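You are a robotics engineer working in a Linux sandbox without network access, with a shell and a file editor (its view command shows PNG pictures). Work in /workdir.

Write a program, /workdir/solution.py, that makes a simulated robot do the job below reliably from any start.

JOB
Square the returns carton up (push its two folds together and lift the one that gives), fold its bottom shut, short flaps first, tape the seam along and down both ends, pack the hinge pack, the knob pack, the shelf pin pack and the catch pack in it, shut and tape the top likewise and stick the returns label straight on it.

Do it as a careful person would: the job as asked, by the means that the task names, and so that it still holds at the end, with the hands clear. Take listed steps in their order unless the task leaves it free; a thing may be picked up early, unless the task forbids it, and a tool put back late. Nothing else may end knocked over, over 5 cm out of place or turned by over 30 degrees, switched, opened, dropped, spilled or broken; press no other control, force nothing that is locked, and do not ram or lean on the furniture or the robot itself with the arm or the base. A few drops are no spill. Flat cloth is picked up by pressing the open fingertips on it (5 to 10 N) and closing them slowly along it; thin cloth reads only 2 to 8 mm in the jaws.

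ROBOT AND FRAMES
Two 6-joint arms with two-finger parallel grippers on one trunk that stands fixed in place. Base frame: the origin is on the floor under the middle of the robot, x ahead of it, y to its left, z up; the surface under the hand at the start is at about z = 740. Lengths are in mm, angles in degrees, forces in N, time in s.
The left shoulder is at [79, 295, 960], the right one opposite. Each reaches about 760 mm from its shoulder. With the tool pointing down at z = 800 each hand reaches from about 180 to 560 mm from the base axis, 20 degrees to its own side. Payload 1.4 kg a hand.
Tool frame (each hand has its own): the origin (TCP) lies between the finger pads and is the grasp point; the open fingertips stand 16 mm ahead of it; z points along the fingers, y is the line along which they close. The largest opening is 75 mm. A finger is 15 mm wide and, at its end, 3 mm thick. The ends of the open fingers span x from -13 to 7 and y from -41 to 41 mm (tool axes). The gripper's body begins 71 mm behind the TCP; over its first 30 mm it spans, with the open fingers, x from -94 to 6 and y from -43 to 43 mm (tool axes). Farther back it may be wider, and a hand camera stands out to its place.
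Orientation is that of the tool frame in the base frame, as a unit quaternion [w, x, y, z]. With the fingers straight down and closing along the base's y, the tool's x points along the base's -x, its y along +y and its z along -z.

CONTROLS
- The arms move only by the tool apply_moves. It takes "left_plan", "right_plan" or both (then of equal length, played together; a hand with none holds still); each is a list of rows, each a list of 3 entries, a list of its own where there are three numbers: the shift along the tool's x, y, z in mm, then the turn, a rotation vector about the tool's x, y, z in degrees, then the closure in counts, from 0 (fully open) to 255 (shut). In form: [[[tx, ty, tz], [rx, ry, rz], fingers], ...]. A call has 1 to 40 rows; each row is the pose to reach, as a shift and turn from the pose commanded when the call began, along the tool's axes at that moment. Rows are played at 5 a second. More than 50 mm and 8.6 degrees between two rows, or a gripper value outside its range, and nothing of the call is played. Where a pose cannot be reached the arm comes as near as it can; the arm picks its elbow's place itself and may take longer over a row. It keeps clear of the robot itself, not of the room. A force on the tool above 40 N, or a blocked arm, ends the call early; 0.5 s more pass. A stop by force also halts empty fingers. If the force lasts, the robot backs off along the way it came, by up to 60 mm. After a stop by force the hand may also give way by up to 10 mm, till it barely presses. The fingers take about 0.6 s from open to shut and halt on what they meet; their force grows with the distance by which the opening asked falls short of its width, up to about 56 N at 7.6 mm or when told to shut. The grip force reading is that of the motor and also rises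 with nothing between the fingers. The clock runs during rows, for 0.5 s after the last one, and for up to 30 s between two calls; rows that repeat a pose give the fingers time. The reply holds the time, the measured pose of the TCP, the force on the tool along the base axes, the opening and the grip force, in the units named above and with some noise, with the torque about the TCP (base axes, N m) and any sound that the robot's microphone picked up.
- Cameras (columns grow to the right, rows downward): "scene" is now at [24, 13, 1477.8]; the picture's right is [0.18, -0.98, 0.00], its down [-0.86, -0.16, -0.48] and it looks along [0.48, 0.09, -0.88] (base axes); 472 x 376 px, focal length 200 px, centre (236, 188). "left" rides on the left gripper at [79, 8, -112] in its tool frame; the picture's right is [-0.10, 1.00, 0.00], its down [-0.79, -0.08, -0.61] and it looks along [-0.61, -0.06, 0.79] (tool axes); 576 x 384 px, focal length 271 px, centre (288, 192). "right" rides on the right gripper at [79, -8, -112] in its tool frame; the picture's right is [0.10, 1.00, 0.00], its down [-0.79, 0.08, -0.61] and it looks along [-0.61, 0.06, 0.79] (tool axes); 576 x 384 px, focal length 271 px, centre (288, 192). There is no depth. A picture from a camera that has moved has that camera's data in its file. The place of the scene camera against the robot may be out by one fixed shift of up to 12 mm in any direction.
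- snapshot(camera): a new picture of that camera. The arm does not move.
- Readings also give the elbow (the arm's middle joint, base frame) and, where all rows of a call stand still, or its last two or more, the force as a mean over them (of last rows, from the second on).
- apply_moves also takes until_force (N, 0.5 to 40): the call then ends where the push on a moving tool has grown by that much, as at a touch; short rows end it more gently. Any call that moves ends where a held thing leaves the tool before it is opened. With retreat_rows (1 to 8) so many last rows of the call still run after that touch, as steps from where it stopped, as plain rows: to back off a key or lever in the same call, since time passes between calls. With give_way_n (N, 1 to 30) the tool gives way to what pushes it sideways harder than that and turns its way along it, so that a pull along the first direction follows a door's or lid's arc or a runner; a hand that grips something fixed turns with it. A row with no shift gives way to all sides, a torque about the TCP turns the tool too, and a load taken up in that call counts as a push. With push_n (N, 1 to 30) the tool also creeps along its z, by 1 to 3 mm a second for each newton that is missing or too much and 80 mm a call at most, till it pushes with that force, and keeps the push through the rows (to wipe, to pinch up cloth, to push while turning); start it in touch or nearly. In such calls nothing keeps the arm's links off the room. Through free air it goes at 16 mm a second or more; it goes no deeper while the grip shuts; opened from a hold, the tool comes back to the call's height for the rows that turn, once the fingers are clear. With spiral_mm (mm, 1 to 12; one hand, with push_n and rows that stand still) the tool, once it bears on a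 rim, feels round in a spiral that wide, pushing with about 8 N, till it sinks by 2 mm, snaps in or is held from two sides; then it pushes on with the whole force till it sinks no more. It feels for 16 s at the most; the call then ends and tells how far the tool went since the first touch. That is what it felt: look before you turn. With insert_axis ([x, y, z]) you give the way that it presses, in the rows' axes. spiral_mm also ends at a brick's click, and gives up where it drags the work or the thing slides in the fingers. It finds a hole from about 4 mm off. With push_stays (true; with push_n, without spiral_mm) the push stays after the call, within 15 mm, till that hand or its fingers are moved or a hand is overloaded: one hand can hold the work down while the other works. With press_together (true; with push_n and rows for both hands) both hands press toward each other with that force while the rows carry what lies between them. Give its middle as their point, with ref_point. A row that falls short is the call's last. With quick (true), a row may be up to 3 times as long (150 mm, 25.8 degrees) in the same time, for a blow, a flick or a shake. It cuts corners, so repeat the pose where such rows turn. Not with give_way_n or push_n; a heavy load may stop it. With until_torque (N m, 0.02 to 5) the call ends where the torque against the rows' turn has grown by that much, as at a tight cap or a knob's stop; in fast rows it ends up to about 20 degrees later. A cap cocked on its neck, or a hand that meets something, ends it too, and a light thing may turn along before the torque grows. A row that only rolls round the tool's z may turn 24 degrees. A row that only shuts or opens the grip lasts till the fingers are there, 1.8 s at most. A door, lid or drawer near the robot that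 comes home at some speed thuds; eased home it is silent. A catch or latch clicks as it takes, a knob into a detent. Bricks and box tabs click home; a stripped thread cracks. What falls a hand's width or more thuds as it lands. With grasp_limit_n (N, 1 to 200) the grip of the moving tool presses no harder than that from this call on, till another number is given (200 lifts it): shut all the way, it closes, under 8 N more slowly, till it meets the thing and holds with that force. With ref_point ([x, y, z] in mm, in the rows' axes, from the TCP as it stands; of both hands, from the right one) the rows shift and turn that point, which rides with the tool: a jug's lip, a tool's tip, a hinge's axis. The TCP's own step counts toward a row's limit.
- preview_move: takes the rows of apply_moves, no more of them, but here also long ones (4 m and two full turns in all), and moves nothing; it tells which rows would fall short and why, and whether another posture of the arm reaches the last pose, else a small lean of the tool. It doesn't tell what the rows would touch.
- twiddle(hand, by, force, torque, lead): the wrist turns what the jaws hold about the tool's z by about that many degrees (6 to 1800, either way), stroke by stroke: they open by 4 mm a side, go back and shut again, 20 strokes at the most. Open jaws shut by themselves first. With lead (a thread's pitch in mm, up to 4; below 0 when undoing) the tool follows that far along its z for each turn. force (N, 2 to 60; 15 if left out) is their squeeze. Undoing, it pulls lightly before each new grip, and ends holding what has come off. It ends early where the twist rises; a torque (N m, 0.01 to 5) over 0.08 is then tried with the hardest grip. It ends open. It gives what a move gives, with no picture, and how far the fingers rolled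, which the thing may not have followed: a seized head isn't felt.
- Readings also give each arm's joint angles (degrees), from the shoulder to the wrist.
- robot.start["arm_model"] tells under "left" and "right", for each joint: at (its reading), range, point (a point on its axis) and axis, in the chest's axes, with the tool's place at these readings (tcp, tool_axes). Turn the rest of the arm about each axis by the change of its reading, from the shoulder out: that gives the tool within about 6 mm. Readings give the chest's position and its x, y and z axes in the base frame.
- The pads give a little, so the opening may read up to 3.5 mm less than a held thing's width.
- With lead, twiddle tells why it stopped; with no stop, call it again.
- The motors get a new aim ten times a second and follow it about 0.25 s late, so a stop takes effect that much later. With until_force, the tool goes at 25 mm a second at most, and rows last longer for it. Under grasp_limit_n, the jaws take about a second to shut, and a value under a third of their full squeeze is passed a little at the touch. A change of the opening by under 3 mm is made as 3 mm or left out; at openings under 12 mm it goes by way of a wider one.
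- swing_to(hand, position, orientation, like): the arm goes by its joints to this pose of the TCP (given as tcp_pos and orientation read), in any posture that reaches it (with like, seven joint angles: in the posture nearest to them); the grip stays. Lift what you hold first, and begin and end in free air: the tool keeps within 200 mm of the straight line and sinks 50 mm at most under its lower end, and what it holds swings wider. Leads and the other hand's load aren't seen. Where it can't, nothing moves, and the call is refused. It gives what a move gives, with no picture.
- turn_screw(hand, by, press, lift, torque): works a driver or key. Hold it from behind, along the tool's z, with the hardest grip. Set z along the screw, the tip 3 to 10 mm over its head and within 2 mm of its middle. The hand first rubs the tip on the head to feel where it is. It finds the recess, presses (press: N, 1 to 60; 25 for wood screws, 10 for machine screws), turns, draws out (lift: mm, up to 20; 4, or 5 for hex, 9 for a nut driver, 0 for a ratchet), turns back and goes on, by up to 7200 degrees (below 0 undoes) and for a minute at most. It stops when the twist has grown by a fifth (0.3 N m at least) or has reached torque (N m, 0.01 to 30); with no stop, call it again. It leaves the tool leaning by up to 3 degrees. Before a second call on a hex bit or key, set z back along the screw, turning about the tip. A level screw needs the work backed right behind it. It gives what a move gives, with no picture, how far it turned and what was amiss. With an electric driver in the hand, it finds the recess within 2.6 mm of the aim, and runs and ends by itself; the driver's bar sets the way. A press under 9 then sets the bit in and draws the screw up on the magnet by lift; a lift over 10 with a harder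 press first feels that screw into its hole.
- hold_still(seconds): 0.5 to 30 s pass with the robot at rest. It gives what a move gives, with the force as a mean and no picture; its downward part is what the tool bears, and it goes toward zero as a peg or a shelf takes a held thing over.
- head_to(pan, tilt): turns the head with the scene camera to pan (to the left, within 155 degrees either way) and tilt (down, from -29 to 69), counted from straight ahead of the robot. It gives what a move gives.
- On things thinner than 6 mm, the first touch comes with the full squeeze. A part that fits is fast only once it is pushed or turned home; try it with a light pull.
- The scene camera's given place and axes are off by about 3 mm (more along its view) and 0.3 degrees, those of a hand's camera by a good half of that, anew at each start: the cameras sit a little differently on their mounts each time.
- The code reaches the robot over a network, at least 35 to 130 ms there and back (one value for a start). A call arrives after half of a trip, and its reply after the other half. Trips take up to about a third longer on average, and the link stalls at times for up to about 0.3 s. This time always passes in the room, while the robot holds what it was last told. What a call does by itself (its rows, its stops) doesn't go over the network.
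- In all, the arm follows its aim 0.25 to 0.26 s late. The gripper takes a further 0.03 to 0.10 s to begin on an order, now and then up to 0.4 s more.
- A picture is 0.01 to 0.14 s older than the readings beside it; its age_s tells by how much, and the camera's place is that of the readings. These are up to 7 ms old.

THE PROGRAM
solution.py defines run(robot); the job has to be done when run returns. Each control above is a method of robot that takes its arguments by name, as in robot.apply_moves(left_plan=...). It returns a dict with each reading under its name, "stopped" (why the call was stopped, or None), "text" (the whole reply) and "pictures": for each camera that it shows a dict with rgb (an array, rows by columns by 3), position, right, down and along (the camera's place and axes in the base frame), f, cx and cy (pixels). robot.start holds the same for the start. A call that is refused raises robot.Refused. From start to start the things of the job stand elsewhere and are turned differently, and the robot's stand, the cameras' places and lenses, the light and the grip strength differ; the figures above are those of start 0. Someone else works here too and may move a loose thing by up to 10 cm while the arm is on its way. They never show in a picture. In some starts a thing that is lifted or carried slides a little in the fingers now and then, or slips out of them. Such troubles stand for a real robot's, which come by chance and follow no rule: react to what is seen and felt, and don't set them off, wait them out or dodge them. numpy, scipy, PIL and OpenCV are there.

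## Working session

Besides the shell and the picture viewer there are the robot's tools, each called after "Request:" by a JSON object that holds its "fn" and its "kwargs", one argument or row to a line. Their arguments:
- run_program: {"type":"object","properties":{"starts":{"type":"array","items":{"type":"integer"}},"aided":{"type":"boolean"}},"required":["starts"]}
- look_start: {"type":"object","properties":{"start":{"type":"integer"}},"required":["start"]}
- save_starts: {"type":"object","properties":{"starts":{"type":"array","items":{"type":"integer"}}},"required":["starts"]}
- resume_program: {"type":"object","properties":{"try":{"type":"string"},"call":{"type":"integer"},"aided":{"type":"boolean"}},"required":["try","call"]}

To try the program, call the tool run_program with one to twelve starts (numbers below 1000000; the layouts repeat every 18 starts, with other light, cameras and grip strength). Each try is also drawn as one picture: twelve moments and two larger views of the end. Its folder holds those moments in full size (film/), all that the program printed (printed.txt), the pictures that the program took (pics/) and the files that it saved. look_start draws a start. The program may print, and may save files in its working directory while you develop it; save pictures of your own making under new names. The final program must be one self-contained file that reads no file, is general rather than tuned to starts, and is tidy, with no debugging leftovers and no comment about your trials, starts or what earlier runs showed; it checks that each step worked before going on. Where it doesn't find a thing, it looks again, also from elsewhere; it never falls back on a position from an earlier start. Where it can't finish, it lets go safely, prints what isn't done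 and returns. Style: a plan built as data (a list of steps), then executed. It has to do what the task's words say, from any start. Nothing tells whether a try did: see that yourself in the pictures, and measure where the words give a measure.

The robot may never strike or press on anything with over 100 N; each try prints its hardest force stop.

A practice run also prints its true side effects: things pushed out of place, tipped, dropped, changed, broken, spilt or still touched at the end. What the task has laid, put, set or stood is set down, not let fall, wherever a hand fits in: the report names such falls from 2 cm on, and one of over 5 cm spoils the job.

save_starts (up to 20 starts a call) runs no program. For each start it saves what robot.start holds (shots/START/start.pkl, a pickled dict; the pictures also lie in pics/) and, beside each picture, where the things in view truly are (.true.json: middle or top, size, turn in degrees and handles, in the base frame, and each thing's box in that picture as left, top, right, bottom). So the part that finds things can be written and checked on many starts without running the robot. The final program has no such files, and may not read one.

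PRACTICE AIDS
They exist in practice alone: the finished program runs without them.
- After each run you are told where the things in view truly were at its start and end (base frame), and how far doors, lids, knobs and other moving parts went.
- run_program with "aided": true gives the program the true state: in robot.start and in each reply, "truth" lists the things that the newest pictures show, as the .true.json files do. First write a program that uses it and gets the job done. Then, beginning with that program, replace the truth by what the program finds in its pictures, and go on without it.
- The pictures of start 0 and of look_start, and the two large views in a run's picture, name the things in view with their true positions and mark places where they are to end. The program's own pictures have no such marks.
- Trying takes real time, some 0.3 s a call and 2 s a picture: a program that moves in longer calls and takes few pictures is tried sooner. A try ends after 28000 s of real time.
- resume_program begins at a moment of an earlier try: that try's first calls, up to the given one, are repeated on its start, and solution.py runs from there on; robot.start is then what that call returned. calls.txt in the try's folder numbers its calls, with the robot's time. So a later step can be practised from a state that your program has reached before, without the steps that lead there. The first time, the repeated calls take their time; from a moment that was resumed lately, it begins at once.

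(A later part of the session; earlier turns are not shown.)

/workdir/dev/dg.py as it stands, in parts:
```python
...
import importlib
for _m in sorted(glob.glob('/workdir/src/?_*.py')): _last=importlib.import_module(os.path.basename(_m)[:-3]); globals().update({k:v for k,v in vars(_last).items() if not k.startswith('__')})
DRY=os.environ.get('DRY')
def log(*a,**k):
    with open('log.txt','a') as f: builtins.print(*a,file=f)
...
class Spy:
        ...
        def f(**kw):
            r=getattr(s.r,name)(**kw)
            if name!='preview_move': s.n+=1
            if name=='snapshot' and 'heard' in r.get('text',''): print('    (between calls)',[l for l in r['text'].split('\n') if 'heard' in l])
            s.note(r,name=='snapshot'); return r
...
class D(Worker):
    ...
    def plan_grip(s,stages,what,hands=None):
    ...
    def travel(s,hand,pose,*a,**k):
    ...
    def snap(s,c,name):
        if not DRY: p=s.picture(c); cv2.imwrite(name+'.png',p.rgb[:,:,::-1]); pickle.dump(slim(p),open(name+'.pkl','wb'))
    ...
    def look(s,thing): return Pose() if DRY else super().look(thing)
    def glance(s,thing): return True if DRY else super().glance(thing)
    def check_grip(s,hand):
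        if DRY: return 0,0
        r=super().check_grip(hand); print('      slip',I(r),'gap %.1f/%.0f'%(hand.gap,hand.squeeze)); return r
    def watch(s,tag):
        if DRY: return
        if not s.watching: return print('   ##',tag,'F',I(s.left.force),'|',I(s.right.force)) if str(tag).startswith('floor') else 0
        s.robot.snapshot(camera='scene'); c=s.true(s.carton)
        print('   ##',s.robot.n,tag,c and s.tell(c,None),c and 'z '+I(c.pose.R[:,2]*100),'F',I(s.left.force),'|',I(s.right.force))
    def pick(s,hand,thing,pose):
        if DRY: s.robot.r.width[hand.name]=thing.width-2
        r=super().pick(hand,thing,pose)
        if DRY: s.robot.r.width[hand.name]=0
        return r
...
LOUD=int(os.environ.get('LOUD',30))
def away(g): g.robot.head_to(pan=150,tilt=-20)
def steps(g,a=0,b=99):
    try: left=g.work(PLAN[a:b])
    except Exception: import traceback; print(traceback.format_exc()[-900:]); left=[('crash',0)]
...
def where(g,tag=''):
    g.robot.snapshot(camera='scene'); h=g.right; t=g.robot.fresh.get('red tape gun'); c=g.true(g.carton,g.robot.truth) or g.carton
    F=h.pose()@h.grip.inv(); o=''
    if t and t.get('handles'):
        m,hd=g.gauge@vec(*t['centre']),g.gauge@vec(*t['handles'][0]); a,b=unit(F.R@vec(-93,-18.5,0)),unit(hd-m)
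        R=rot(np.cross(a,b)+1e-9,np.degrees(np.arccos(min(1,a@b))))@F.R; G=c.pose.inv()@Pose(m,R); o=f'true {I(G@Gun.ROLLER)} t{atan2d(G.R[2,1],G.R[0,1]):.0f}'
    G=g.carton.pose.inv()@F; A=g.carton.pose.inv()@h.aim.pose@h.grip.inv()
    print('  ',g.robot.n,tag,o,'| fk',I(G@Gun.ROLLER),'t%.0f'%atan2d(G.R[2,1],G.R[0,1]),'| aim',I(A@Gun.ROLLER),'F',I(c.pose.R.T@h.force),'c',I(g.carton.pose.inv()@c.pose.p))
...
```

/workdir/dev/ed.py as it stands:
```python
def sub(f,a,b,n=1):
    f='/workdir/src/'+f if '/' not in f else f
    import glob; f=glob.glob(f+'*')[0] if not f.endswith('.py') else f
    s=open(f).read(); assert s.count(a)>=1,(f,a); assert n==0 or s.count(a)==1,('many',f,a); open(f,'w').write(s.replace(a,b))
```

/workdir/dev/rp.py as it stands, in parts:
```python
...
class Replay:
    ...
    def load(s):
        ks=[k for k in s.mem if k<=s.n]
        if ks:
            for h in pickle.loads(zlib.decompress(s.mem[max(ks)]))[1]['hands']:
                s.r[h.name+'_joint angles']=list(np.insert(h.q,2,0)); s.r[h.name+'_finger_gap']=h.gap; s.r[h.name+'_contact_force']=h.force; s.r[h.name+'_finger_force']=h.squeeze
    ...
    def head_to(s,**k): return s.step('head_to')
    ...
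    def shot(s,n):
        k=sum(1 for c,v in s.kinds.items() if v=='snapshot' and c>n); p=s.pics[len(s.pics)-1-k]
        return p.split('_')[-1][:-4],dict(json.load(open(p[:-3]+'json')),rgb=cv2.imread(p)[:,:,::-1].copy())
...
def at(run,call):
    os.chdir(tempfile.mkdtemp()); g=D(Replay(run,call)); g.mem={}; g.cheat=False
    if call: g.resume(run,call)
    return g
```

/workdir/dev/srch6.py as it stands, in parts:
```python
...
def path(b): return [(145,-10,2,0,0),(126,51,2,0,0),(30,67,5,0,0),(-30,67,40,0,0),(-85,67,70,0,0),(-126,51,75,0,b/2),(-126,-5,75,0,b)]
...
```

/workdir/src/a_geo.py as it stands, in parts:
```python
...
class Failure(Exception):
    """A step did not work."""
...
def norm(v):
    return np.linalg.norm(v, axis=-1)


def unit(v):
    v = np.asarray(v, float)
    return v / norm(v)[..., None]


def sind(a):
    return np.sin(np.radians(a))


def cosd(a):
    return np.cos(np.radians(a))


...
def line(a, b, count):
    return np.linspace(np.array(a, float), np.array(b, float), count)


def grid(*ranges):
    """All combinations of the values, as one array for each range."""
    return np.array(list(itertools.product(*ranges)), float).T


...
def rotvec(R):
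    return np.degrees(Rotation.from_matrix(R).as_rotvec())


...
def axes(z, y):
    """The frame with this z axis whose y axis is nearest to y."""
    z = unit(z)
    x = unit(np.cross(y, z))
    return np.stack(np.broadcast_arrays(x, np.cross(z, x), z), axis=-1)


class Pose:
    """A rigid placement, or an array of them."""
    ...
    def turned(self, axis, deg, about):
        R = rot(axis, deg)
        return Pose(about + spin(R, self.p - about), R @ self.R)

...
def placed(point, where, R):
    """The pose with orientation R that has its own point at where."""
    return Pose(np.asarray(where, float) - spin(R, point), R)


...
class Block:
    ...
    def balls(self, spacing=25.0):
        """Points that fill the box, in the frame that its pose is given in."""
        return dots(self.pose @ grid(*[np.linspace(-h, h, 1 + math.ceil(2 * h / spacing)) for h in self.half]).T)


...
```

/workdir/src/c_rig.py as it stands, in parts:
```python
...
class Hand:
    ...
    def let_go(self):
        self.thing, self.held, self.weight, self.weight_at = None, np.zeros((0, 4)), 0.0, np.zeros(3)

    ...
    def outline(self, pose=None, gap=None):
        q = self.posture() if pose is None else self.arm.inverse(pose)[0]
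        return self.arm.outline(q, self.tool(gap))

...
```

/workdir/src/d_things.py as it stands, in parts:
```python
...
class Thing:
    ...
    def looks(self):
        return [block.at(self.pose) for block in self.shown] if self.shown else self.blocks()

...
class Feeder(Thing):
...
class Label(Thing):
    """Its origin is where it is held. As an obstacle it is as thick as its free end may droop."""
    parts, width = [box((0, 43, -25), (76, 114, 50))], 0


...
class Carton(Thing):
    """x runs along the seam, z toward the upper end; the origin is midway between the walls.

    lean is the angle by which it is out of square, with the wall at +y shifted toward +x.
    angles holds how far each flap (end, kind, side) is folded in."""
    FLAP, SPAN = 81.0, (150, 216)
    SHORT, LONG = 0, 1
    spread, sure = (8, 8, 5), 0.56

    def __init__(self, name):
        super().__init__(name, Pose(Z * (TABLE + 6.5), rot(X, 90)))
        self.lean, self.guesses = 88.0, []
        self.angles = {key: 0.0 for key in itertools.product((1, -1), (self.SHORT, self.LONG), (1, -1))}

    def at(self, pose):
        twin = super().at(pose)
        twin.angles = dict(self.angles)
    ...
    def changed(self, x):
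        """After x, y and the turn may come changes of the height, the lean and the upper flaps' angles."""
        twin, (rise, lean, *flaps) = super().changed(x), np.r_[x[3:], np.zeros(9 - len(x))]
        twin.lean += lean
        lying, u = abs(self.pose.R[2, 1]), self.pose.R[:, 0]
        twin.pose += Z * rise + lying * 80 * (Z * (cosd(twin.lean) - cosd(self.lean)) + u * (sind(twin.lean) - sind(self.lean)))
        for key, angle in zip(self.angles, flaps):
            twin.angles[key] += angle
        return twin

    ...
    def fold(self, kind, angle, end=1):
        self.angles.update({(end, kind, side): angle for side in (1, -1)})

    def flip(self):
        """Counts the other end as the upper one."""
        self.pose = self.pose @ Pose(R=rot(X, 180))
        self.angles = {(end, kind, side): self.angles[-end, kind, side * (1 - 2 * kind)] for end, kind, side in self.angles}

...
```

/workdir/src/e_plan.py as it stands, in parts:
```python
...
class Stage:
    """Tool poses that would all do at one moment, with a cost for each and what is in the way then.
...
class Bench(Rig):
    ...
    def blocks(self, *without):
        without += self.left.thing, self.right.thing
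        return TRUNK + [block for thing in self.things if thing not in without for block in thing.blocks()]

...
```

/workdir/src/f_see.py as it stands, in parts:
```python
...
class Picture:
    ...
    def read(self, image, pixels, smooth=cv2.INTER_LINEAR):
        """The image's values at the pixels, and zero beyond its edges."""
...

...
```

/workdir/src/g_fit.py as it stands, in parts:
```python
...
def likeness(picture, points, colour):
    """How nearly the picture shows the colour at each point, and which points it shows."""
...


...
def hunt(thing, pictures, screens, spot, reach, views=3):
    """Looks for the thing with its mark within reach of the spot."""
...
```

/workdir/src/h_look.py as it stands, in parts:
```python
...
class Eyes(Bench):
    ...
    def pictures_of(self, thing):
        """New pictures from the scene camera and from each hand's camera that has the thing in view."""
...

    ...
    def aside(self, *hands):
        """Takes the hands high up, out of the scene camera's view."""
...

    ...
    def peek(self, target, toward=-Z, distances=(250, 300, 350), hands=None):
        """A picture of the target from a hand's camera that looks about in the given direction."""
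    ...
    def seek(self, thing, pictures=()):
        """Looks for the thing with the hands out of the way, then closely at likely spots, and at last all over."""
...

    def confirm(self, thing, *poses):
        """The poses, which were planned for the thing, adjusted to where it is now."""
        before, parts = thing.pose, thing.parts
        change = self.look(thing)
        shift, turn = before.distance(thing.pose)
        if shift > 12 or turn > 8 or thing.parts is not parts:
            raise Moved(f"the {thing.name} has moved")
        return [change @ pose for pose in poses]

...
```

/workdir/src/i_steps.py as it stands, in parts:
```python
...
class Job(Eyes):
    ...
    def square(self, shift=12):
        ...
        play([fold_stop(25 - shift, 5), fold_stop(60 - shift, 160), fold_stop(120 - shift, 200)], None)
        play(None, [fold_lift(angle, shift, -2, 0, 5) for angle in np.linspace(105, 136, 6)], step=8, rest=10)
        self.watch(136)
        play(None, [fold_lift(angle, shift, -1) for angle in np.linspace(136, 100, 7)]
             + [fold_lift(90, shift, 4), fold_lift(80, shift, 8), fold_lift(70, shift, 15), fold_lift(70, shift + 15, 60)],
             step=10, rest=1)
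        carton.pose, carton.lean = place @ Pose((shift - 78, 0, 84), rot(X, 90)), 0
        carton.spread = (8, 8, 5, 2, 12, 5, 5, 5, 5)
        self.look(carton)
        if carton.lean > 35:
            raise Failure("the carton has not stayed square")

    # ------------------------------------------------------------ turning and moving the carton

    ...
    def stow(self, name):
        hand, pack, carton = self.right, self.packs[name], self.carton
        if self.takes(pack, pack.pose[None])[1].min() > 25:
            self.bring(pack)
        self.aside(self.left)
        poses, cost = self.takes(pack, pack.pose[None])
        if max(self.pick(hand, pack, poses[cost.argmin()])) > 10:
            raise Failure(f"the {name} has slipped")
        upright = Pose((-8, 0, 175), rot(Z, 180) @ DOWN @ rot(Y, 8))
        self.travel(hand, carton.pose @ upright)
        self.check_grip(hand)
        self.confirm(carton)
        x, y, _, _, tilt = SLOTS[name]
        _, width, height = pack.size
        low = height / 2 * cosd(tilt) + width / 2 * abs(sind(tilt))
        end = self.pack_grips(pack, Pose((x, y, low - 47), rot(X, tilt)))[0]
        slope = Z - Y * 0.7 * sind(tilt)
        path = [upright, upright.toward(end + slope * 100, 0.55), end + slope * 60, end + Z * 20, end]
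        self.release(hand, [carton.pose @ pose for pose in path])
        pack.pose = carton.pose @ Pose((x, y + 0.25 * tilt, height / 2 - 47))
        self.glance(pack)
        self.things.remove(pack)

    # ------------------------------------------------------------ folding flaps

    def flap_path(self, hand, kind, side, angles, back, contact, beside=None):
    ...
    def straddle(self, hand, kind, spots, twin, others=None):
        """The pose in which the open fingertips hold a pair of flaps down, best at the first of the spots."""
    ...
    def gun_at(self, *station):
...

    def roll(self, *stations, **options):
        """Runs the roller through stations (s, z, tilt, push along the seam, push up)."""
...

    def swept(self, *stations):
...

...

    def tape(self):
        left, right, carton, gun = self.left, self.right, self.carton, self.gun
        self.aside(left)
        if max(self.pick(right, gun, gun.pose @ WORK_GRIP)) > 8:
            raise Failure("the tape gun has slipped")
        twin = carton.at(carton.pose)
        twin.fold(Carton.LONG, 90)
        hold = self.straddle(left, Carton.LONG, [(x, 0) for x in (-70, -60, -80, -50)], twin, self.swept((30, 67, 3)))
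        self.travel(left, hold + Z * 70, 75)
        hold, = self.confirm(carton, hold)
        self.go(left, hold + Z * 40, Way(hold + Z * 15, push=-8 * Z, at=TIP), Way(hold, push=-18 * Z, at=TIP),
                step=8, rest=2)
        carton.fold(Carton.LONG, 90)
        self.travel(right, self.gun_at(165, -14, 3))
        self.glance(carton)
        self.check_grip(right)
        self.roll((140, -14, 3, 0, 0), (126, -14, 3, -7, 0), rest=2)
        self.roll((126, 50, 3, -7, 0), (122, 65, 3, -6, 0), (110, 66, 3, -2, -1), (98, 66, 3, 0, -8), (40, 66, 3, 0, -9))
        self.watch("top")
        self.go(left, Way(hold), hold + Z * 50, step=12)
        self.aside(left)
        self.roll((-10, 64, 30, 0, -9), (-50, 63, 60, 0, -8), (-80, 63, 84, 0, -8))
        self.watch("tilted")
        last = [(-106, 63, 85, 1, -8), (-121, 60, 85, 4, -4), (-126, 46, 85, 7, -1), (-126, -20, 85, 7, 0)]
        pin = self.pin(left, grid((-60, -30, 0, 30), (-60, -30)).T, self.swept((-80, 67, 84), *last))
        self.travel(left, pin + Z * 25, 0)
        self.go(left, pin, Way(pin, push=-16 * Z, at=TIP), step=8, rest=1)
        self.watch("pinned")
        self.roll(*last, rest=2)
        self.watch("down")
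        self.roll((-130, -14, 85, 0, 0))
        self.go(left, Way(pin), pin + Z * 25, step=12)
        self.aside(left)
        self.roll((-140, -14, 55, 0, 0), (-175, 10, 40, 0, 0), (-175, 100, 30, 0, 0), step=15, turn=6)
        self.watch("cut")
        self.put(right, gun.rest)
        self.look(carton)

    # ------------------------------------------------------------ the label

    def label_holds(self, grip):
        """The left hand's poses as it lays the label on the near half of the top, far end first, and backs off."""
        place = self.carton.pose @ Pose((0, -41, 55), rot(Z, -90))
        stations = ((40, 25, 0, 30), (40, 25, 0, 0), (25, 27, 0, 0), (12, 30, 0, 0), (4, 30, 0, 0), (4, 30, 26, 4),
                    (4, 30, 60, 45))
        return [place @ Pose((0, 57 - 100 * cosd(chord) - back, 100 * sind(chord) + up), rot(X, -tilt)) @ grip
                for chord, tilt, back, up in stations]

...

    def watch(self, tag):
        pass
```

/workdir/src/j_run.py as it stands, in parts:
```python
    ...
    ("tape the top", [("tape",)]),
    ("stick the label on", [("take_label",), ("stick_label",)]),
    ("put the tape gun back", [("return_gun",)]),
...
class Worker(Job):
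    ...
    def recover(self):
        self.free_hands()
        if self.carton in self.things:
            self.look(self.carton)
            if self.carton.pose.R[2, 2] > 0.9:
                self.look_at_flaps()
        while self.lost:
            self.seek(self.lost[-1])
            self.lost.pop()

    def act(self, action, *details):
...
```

```bash
cd /workdir; sed -n '/STEP 7/,/STEP 11/p' runs/095*/log.txt | grep -v "carton\|slip\|STEP" | cut -c1-130; python3 - <<'EOF'
import sys; sys.path.insert(0,'/workdir/dev')
from rp import *
r=Replay('095_start0'); L=open(r.dir+'/log.txt').read().split('\n')
ns=[int(L[k-1].split()[1]) for k,l in enumerate(L) if l.startswith('== stow')]
cv2.imwrite('/tmp/a.png',np.vstack([np.hstack([r.shot(n)[1]['rgb'][:,:,::-1] for n in ns[k:k+2]]) for k in (0,2)]))
EOF
```

```text
   look 304 sl 0.84 hinge  397 380 760 y-41 ERR -1 0 0|0 0 0 moved 1 0
   look 309 sl 0.83 hinge  398 379 813 y-41 ERR -1 -0 -1|0 0 0 moved 4 0
   look 312 sl 0.84 hinge  383 1 819 y-31 ERR 2 -1 -5|0 -1 0 tilt1 moved 2 1
   look 318 sl 0.84 hinge  381 1 760 y-30 ERR 1 -2 0|0 -0 -0 moved 1 0
   look 322 sr 0.80 hinge  381 1 760 y-31 ERR 1 -1 0|0 -0 -1 moved 0 0
   look 327 sr 0.81 hinge  379 -0 812 y-31 ERR -0 -1 -3|1 2 0 moved 3 2
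   look 330 sr 0.82 hinge  367 -246 948 y-88 ERR -0 -1 -3|7 -0 0 tilt5 moved 1 0
   look 338 sr 0.77 hinge  408 -283 769 y-85 ERR -0 -1 2|0 -0 -0 moved 4 3
== stow hinge pack at call 338, clock 645, real 747, cpu 44
   look 342 sl 0.84 knob p 371 119 759 y-6 ERR -0 -1 0|0 0 -0 moved 1 0
   look 347 sl 0.83 knob p 372 120 815 y-7 ERR 2 -2 -0|0 0 0 moved 5 0
   look 350 sl 0.84 knob p 377 4 818 y-45 ERR 2 -3 -2|1 0 1 tilt1 moved 1 0
   look 356 sl 0.83 knob p 376 5 759 y-45 ERR -0 -1 0|0 0 -0 moved 6 0
   look 360 sr 0.83 knob p 376 6 759 y-46 ERR 0 -1 0|0 0 -1 moved 1 0
   look 365 sr 0.81 knob p 374 7 811 y-45 ERR -1 2 -2|-1 -0 -0 tilt1 moved 5 1
   look 368 sr 0.81 knob p 364 -204 947 y-87 ERR -0 -0 -4|-16 -1 -1 tilt14 moved 1 1
   look 376 sr 0.78 knob p 407 -198 768 y-91 ERR -0 -3 2|-0 -0 -0 moved 5 3
== stow knob pack at call 376, clock 709, real 847, cpu 49
   look 380 sl 0.83 shelf  285 228 755 y-34 ERR -1 -2 0|0 0 0 moved 1 0
   look 385 sl 0.83 shelf  289 226 809 y-34 ERR 1 -1 -3|-0 -1 0 moved 4 1
   look 388 sl 0.81 shelf  381 -0 814 y-31 ERR 0 -2 -5|0 1 0 moved 1 1
   look 394 sl 0.81 shelf  378 1 755 y-30 ERR -0 -2 0|0 0 -0 moved 2 0
   look 398 sr 0.79 shelf  379 3 755 y-30 ERR 1 -1 0|0 0 0 moved 2 0
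   look 403 sr 0.80 shelf  378 2 808 y-30 ERR -0 -1 -3|1 2 0 moved 2 2
   look 406 sr 0.80 shelf  368 -245 956 y-87 ERR -0 -1 -3|7 0 0 tilt6 moved 1 1
   look 414 sr 0.71 shelf  342 -287 764 y-88 ERR -0 -1 2|0 -0 0 moved 2 0
== stow shelf pin pack at call 414, clock 774, real 953, cpu 53
   look 418 sl 0.81 catch  514 268 758 y-2 ERR -1 -2 0|0 0 -0 moved 2 0
   look 423 sl 0.81 catch  515 269 808 y-2 ERR 0 -2 -1|0 0 -0 moved 5 0
   look 426 sl 0.82 catch  380 39 815 y-29 ERR 2 -3 -4|0 -0 1 tilt1 moved 2 1
   look 432 sl 0.81 catch  379 40 758 y-30 ERR 1 -1 0|-0 -0 -0 moved 1 0
   look 436 sr 0.82 catch  379 39 758 y-30 ERR 0 -2 0|-0 -0 -0 moved 1 0
   look 441 sr 0.81 catch  380 38 810 y-30 ERR 2 -2 -2|0 0 0 moved 4 0
   look 444 sr 0.80 catch  363 -206 945 y91 ERR 0 -0 -4|-13 -1 -1 tilt12 moved 2 1
   look 452 sr 0.82 catch  340 -210 767 y-87 ERR 0 -4 3|0 -0 2 tilt5 moved 6 0
== stow catch pack at call 452, clock 840, real 1063, cpu 58
```

View /tmp/a.png

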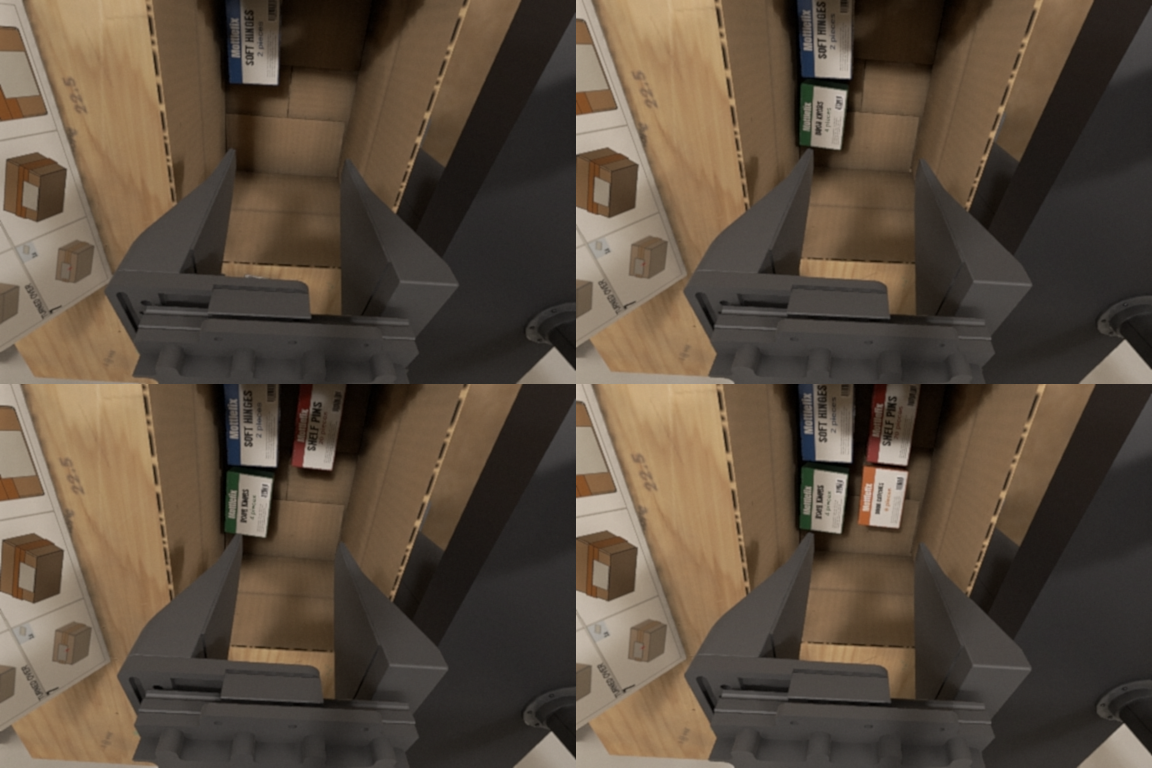

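```bash
cd /workdir; cat > /tmp/p.py <<'EOF'
import sys; sys.path.insert(0,'/workdir/dev')
from ed import sub
import re
def cut(f,a,b,new):
    import glob; f=glob.glob('/workdir/src/'+f+'*')[0]; s=open(f).read(); i=s.index(a); j=s.index(b,i); open(f,'w').write(s[:i]+new+s[j:])
sub('d_','''    parts, width = [box((0, 43, -25), (76, 114, 50))], 0
''','''    parts, shown, width = [box((0, 43, -25), (76, 114, 50))], [box((0, 43, 0), (76, 114, 0.4))], 0
    colour, mark, sure = (0.4, -0.21, -0.26), vec(0, 43, 0), 0.5
''')
sub('d_','''    angles holds how far each flap (end, kind, side) is folded in."""''','''    angles holds how far each flap (end, kind, side) is folded in; taped tells whether the upper ones are fixed."""''')
sub('d_','self.lean, self.guesses = 88.0, []','self.lean, self.guesses, self.taped = 88.0, [], False')
sub('d_','''        for key, angle in zip(self.angles, flaps):
''','''        for key, angle in zip(self.angles, [] if self.taped else flaps):
''')
sub('d_','''        self.pose = self.pose @ Pose(R=rot(X, 180))
''','''        self.pose, self.taped = self.pose @ Pose(R=rot(X, 180)), False
''')
sub('d_','''    spread, sure = (8, 8, 5), 0.56
''','''    spread, sure, taped = (8, 8, 5), 0.56, False
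''')
sub('d_','self.lean, self.guesses, self.taped = 88.0, [], False','self.lean, self.guesses = 88.0, []')
sub('h_','''        self.look(carton)
        pictures, screens = self.pictures_of(carton), self.screens(carton)
''','''        self.look(carton)
        if carton.taped:
            return
        pictures, screens = self.pictures_of(carton), self.screens(carton)
''')
sub('h_','''    def confirm(self, thing, *poses):''','''    def bare_of_tape(self):
        """The parts of the carton's upper seam and end walls on which no tape is seen."""
        carton, across = self.carton, np.outer((-9, -3, 3, 9, -58, -46, 46, 58), Y)

        def covered(picture, stations):
            colours, shown = picture.colours(carton.pose @ (stations[:, None] + across))
            redder = colours[:, :4, 1].mean(axis=1) - colours[:, 4:, 1].mean(axis=1)
            return (redder > 0.06) & shown.all(axis=1)

        self.aside()
        self.look(carton)
        bare = []
        for name, stations, out, hand in (("seam", line((-100, 0, 55), (100, 0, 55), 11), Z, self.left),
                                          ("left end", line((-114, 0, 42), (-114, 0, 22), 3), -X, self.left),
                                          ("right end", line((114, 0, 42), (114, 0, 22), 3), X, self.right)):
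            seen = covered(self.picture("scene"), stations) & (out is Z)
            for steep in (0.8, 0.4):
                if not seen.all():
                    seen |= covered(self.peek(carton.pose @ stations.mean(axis=0), -carton.pose.R @ (out + Z * steep),
                                              (200, 250, 300), [hand]), stations)
            bare += [name] * int((~seen).sum() > 1)
        return bare

    def confirm(self, thing, *poses):''')
sub('h_','''            seen = covered(self.picture("scene"), stations) & (out is Z)
''','''            seen = covered(self.picture("scene"), stations) if out is Z else np.zeros(len(stations), bool)
''')
cut('i_','    def tape(self):','    # ------------------------------------------------------------ the label','''    def tape(self):
        """Rolls one strip up the right end, along the seam and down the left end, while the left hand holds the carton."""
        left, right, carton, gun = self.left, self.right, self.carton, self.gun
        if carton.taped:
            return
        self.aside(left)
        if max(self.pick(right, gun, gun.pose @ WORK_GRIP)) > 8:
            raise Failure("the tape gun has slipped")
        twin = carton.at(carton.pose)
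        twin.fold(Carton.LONG, 90)
        hold = self.straddle(left, Carton.LONG, [(x, 0) for x in (-70, -60, -80, -50)], twin, self.swept((30, 67, 3)))
        self.travel(left, hold + Z * 70, 75)
        hold, = self.confirm(carton, hold)
        self.go(left, hold + Z * 40, Way(hold + Z * 15, push=-8 * Z, at=TIP), Way(hold, push=-18 * Z, at=TIP),
                step=8, rest=2)
        carton.fold(Carton.LONG, 90)
        self.travel(right, self.gun_at(165, -14, 3))
        self.glance(carton)
        self.check_grip(right)
        self.roll((140, -14, 3, 0, 0), (126, -14, 3, -7, 0), rest=2)
        self.roll((126, 42, 3, -7, 0), (127, 52, 3, -2, 0), (127, 70, 3, 0, 0), (108, 69, 3, 0, 0), (100, 66, 3, 0, -8))
        self.watch("first")
        self.roll((40, 66, 3, 0, -9))
        self.watch("top")
        self.go(left, Way(hold), hold + Z * 50, step=12)
        self.aside(left)
        for station in (-10, 64, 30, 0, -9), (-50, 63, 60, 0, -8), (-80, 63, 84, 0, -8):
            self.roll(station)
            self.watch("tilted")
        last = [(-104, 63, 85, 0, -8), (-110, 66, 85, 0, -1), (-140, 66, 85, 0, 0), (-140, 36, 85, 0, 0),
                (-126, 36, 85, 6, 0), (-126, -20, 85, 6, 0)]
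        pin = self.pin(left, grid((-60, -30, 0, 30), (-60, -30)).T, self.swept((-80, 67, 84), *last))
        self.travel(left, pin + Z * 25, 0)
        self.go(left, pin, Way(pin, push=-16 * Z, at=TIP), step=8, rest=1)
        for station in last:
            self.roll(station)
            self.watch("last")
        self.roll((-130, -14, 85, 0, 0))
        self.go(left, Way(pin), pin + Z * 25, step=12)
        self.aside(left)
        self.roll((-140, -14, 55, 0, 0), (-175, 10, 40, 0, 0), (-175, 100, 30, 0, 0), step=15, turn=6)
        self.put(right, gun.rest)
        self.inspect_tape()

    def inspect_tape(self):
        carton = self.carton
        carton.fold(Carton.SHORT, 90), carton.fold(Carton.LONG, 90)
        carton.taped = True
        bare = self.bare_of_tape()
        if bare:
            carton.taped = False
            raise Failure("there is no tape on the " + " and the ".join(bare))

''')
cut('i_','    def label_holds(self, grip):','    def watch(self, tag):','''    def label_place(self):
        """Where the label belongs: on the near half of the top."""
        return self.carton.pose @ Pose((0, -39, 55), rot(Z, -90)) @ Pose(-Label.mark)

    def label_holds(self, grip):
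        """The left hand's poses as it lays the label, far end first, and backs off."""
        stations = ((40, 25, 0, 30), (40, 25, 0, 8), (40, 25, 0, 0), (25, 27, 0, 0), (12, 30, 0, 0), (4, 30, 0, 0),
                    (4, 30, 26, 4), (4, 30, 60, 45))
        return [self.label_place() @ Pose((0, 100 - 100 * cosd(chord) - back, 100 * sind(chord) + up), rot(X, -tilt)) @ grip
                for chord, tilt, back, up in stations]

    def label_at(self, pose):
        """Whether the scene camera sees the label lying so."""
        label = Label("label", pose)
        found, shown = likeness(self.picture("scene"), label.looks()[0].balls(8)[:, :3], label.colour)
        return found.sum() > 0.2 * shown.sum() > 0

    def take_label(self):
        hand, offered = self.left, Feeder.LABEL.pose @ Pose(-Label.mark)
        if hand.thing or self.label_at(self.label_place()):
            return
        if not self.label_at(self.feeder.pose @ offered):
            self.look(self.feeder)
        tilt, slew, face = grid((15, 20, 25, 30), range(-60, 61, 10), (1, -1))
        grips, back = placed(TIP, (0, 0, 0), rot(Z, slew) @ axes(Y, face[:, None] * Z)), -self.feeder.pose.R[:, 1]
        start = self.feeder.pose @ offered @ Pose(R=rot(X, -tilt)) @ grips
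        stages = [Stage(start, tilt / 10 + slew ** 2 / 200, self.blocks(self.feeder), 30, shifts=[back * 40, Z * 80])]
        stages += [Stage(poses, 0, self.blocks(self.carton)) for poses in self.label_holds(grips)]
        _, (start, laying, *_) = self.plan_grip(stages, "take the label", [hand])
        self.travel(hand, start + back * 40, 30)
        start, = self.confirm(self.feeder, start)
        self.go(hand, start, step=8, rest=2)
        grip, now = self.label_holds(Pose())[0].inv() @ laying, hand.pose()
        miss = self.feeder.pose.R.T @ (now @ TIP - start @ TIP) * (1, 1, 0)
        grip = grip.turned(Z, rotvec(now.R @ start.R.T)[2], grip @ TIP) + miss
        self.go(hand, Way(gap=0), rest=4)
        self.go(hand, start + Z * 10 + back * 5, start + Z * 35 + back * 20, start + Z * 80 + back * 30, step=7, rest=1)
        hand.hold(Label("label", Pose()), grip)
        self.travel(hand, self.label_holds(grip)[0], without=[self.carton])
        if self.label_at(self.feeder.pose @ offered):
            hand.let_go()
            raise Failure("the label has stayed on the feeder")

    def stick_label(self):
        """Lays the label down, holds it with the right fingertips while the left ones slip out, and presses it on."""
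        left, right, carton = self.left, self.right, self.carton
        if not left.thing:
            return
        holds, miss = self.label_holds(left.grip), np.zeros(3)
        self.travel(left, holds[0], without=[carton])
        holds = self.confirm(carton, *holds)
        for pose in holds[1:2] + holds[1:6]:
            self.go(left, pose - miss, step=5, rest=2)
            self.watch(f"miss {left.pose().p - pose.p}")
            miss += 0.7 * (left.pose() @ TIP - pose @ TIP) * (1, 1, 0)
        left.let_go()
        pin = self.pin(right, [(12, -39)], left.outline())
        self.travel(right, pin + Z * 25, 0)
        self.go(right, pin, Way(pin, push=-14 * Z, at=TIP), step=8, rest=1)
        self.go(left, Way(gap=12), rest=3)
        self.go(left, holds[6] - miss, step=4, rest=2)
        self.go(left, holds[7], step=10)
        self.aside(left)
        self.go(right, Way(pin), pin + Z * 14, step=10)
        for along in (26, -12, -50):
            spot = pin + carton.pose.R[:, 0] * along
            self.go(right, spot + Z * 14, spot, Way(spot, push=-12 * Z, at=TIP), step=8, rest=2)
            self.go(right, Way(spot), spot + Z * 14, step=10)
        self.go(right, spot + Z * 40)

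    def inspect_label(self):
        self.aside()
        self.look(self.carton)
        label = Label("label", self.label_place())
        label.turn = 30
        found, share = hunt(label, [self.picture("scene")], [], label.pose @ label.mark, 40)
        place = self.label_place().inv() @ found.pose
        self.watch(f"label {share:.2f} {place @ label.mark - label.mark} {place.yaw:.1f}")
        if share < label.sure or abs(place.yaw) > 10:
            raise Failure("the label is not seen to lie straight on the carton")

''')
sub('j_','[("take_label",), ("stick_label",)]','[("take_label",), ("stick_label",), ("inspect_label",)]')
sub('i_','''        pack.pose = carton.pose @ Pose((x, y + 0.25 * tilt, height / 2 - 47))
        self.glance(pack)
        self.things.remove(pack)
''','''        pack.pose = carton.pose @ Pose((x, y + 0.25 * tilt, height / 2 - 47))
        if not self.glance(pack) and not self.sees_inside(pack):
            self.seek(pack)
            raise Failure(f"the {name} is not in the carton")
        self.things.remove(pack)
''')
sub('i_','''        hand, pack, carton = self.right, self.packs[name], self.carton
''','''        hand, pack, carton = self.right, self.packs[name], self.carton
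        if pack not in self.things:
            return
''')
sub('h_','''    def bare_of_tape(self):''','''    def sees_inside(self, pack):
        """Whether a look into the open carton shows the pack's colour."""
        x, y = grid(range(-104, 105, 4), range(-76, 77, 4))
        points = self.carton.pose @ np.column_stack([x, y, np.full(len(x), -10)])
        found, _ = likeness(self.peek(points.mean(axis=0), -Z, (300, 330, 360), [self.right]), points, pack.colour)
        return found.sum() > 12

    def bare_of_tape(self):''')
sub('j_','''            self.seek(self.lost[-1])
            self.lost.pop()
''','''            thing = self.lost[-1]
            if isinstance(thing, Pack) and self.carton.pose.R[2, 2] > 0.9 and self.sees_inside(thing):
                self.things.remove(thing)
            elif thing in self.things:
                self.seek(thing)
            self.lost.pop()
''')
sub('/workdir/dev/dg.py','''if str(tag).startswith('floor') else 0
''','''if str(tag).startswith(('floor','miss','label')) else where(s,tag) if tag in('first','top','tilted','last') and s.robot.start.get('truth') else 0
''')
sub('/workdir/dev/dg.py','''    def glance(''','''    def bare_of_tape(s):
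        if not DRY: return super().bare_of_tape()
        for out,h in ((-X,s.left),(X,s.right)): s.peek(s.carton.pose@(114*out+32*Z),-s.carton.pose.R@(out+.8*Z),(200,250,300),[h])
        return []
    def picture(s,*a): return None if DRY else super().picture(*a)
    def label_at(s,p): return False if DRY else super().label_at(p)
    def inspect_label(s): return DRY or super().inspect_label()
    def glance(''')
EOF
python3 /tmp/p.py; ./mk - 0 0 99; LOUD=70 ./drall 0 13
cat > /tmp/q.py <<'EOF'
import sys; sys.path.insert(0,'/workdir/dev')
from rp import *
r=Replay('095_start0')
for n in (338,376,414,452):
    g=at('095_start0',n-1); p=g.picture('right'); x, y = grid(range(-104, 105, 4), range(-76, 77, 4)); pts=g.carton.pose @ np.column_stack([x, y, np.full(len(x), -10)])
    print(n,[round(float(likeness(p,pts,k.colour)[0].sum()),1) for k in g.packs.values()])
g=at('095_start0',592); p=g.picture('scene'); g.picture=lambda c:p
def la(pose):
    l=Label('l',pose); f,s=likeness(p,l.looks()[0].balls(8)[:,:3],l.colour); return round(f.sum()/max(1,s.sum()),2),s.mean()
off=Feeder.LABEL.pose @ Pose(-Label.mark); print(la(g.label_place()),la(g.feeder.pose@off))
p=pickle.load(open('/workdir/runs/096_start0/sc.pkl','rb')); print(la(g.label_place()),la(g.feeder.pose@off))
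g.aside=g.look=lambda *a:0; g.watch=print; g.inspect_label()
EOF
python3 /tmp/q.py
```

```text
 0 park_gun 350 -660 20 slide 410 -200 -90 stand_up 450 -130 -86 shift 134 tape turn_over shift 55 450 -200 -90 tape take_label stick_label inspect_label return_gun aside END 367 974 done 
 13 park_gun 350 -660 20 slide 410 -196 -92 stand_up 450 -130 -86 shift 134 tape turn_over shift 55 450 -210 -90 tape take_label stick_label inspect_label return_gun aside END 387 1028 done 
338 [13.0, 0.1, 0.0, 4.8]
376 [16.3, 18.7, 0.0, 1.9]
414 [20.5, 15.6, 12.8, 0.3]
452 [14.5, 18.1, 11.4, 12.5]
(np.float64(0.0), np.float64(1.0)) (np.float64(0.9), np.float64(1.0))
(np.float64(0.76), np.float64(1.0)) (np.float64(0.11), np.float64(1.0))
label 0.82 [7.2 1.5 0. ] -0.9
```

```bash
cd /workdir; cat > /tmp/q.py <<'EOF'
import sys; sys.path.insert(0,'/workdir/dev')
from rp import *
import re
for run in ('095_start0','091_start5'):
  r=Replay(run); L=open(r.dir+'/log.txt').read().split('\n')
  for n in [int(L[k-1].split()[1]) for k,l in enumerate(L) if l.startswith('== stow')]:
    try: g=at(run,n-1); p=g.picture('right')
    except BaseException as e: print(n,e); continue
    x, y = grid(range(-104, 105, 3), range(-76, 77, 3)); pts=g.carton.pose @ np.column_stack([x, y, np.full(len(x), -10)])
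    col,sh=p.colours(pts); o=[]
    for k in g.packs.values():
        c=vec(*k.colour)[1:]; d=col[:,1:]; along=d@unit(c)/norm(c); side=np.abs(d@unit((c[1],-c[0])))
        o.append((int((likeness(p,pts,k.colour)[0]>.3).sum()),int(((along>.7)&(side<.22)&sh).sum())))
    print(n,o)
EOF
python3 /tmp/q.py
```

```text
338 [(38, 78), (0, 0), (0, 0), (0, 0)]
376 [(44, 75), (34, 101), (0, 0), (0, 0)]
414 [(41, 77), (33, 105), (34, 66), (0, 2)]
452 [(34, 73), (36, 100), (33, 67), (27, 32)]
378 [(52, 74), (73, 93), (0, 0), (0, 0)]
416 [(58, 76), (69, 79), (39, 68), (0, 3)]
454 [(63, 87), (68, 93), (40, 66), (37, 40)]
```

```bash
cd /workdir; cat > /tmp/p.py <<'EOF'
import sys; sys.path.insert(0,'/workdir/dev')
from ed import sub
sub('h_','grid(range(-104, 105, 4), range(-76, 77, 4))','grid(range(-104, 105, 3), range(-76, 77, 3))')
sub('h_','return found.sum() > 12','return (found > 0.3).sum() > 10')
sub('i_','found.sum() > 0.2 * shown.sum() > 0','found.sum() > 0.4 * shown.sum() > 0')
sub('/workdir/dev/dg.py','''def away(g): g.robot.head_to(pan=150,tilt=-20)''','''def away(g):
    if not DRY: g.snap('scene','end')
    g.robot.head_to(pan=150,tilt=-20)''')
EOF
python3 /tmp/p.py; cp -r src bak/src_1700; cp dev/dg.py bak/src_1700/; ./mk - 0 0 99
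```

```text
(no output)
```

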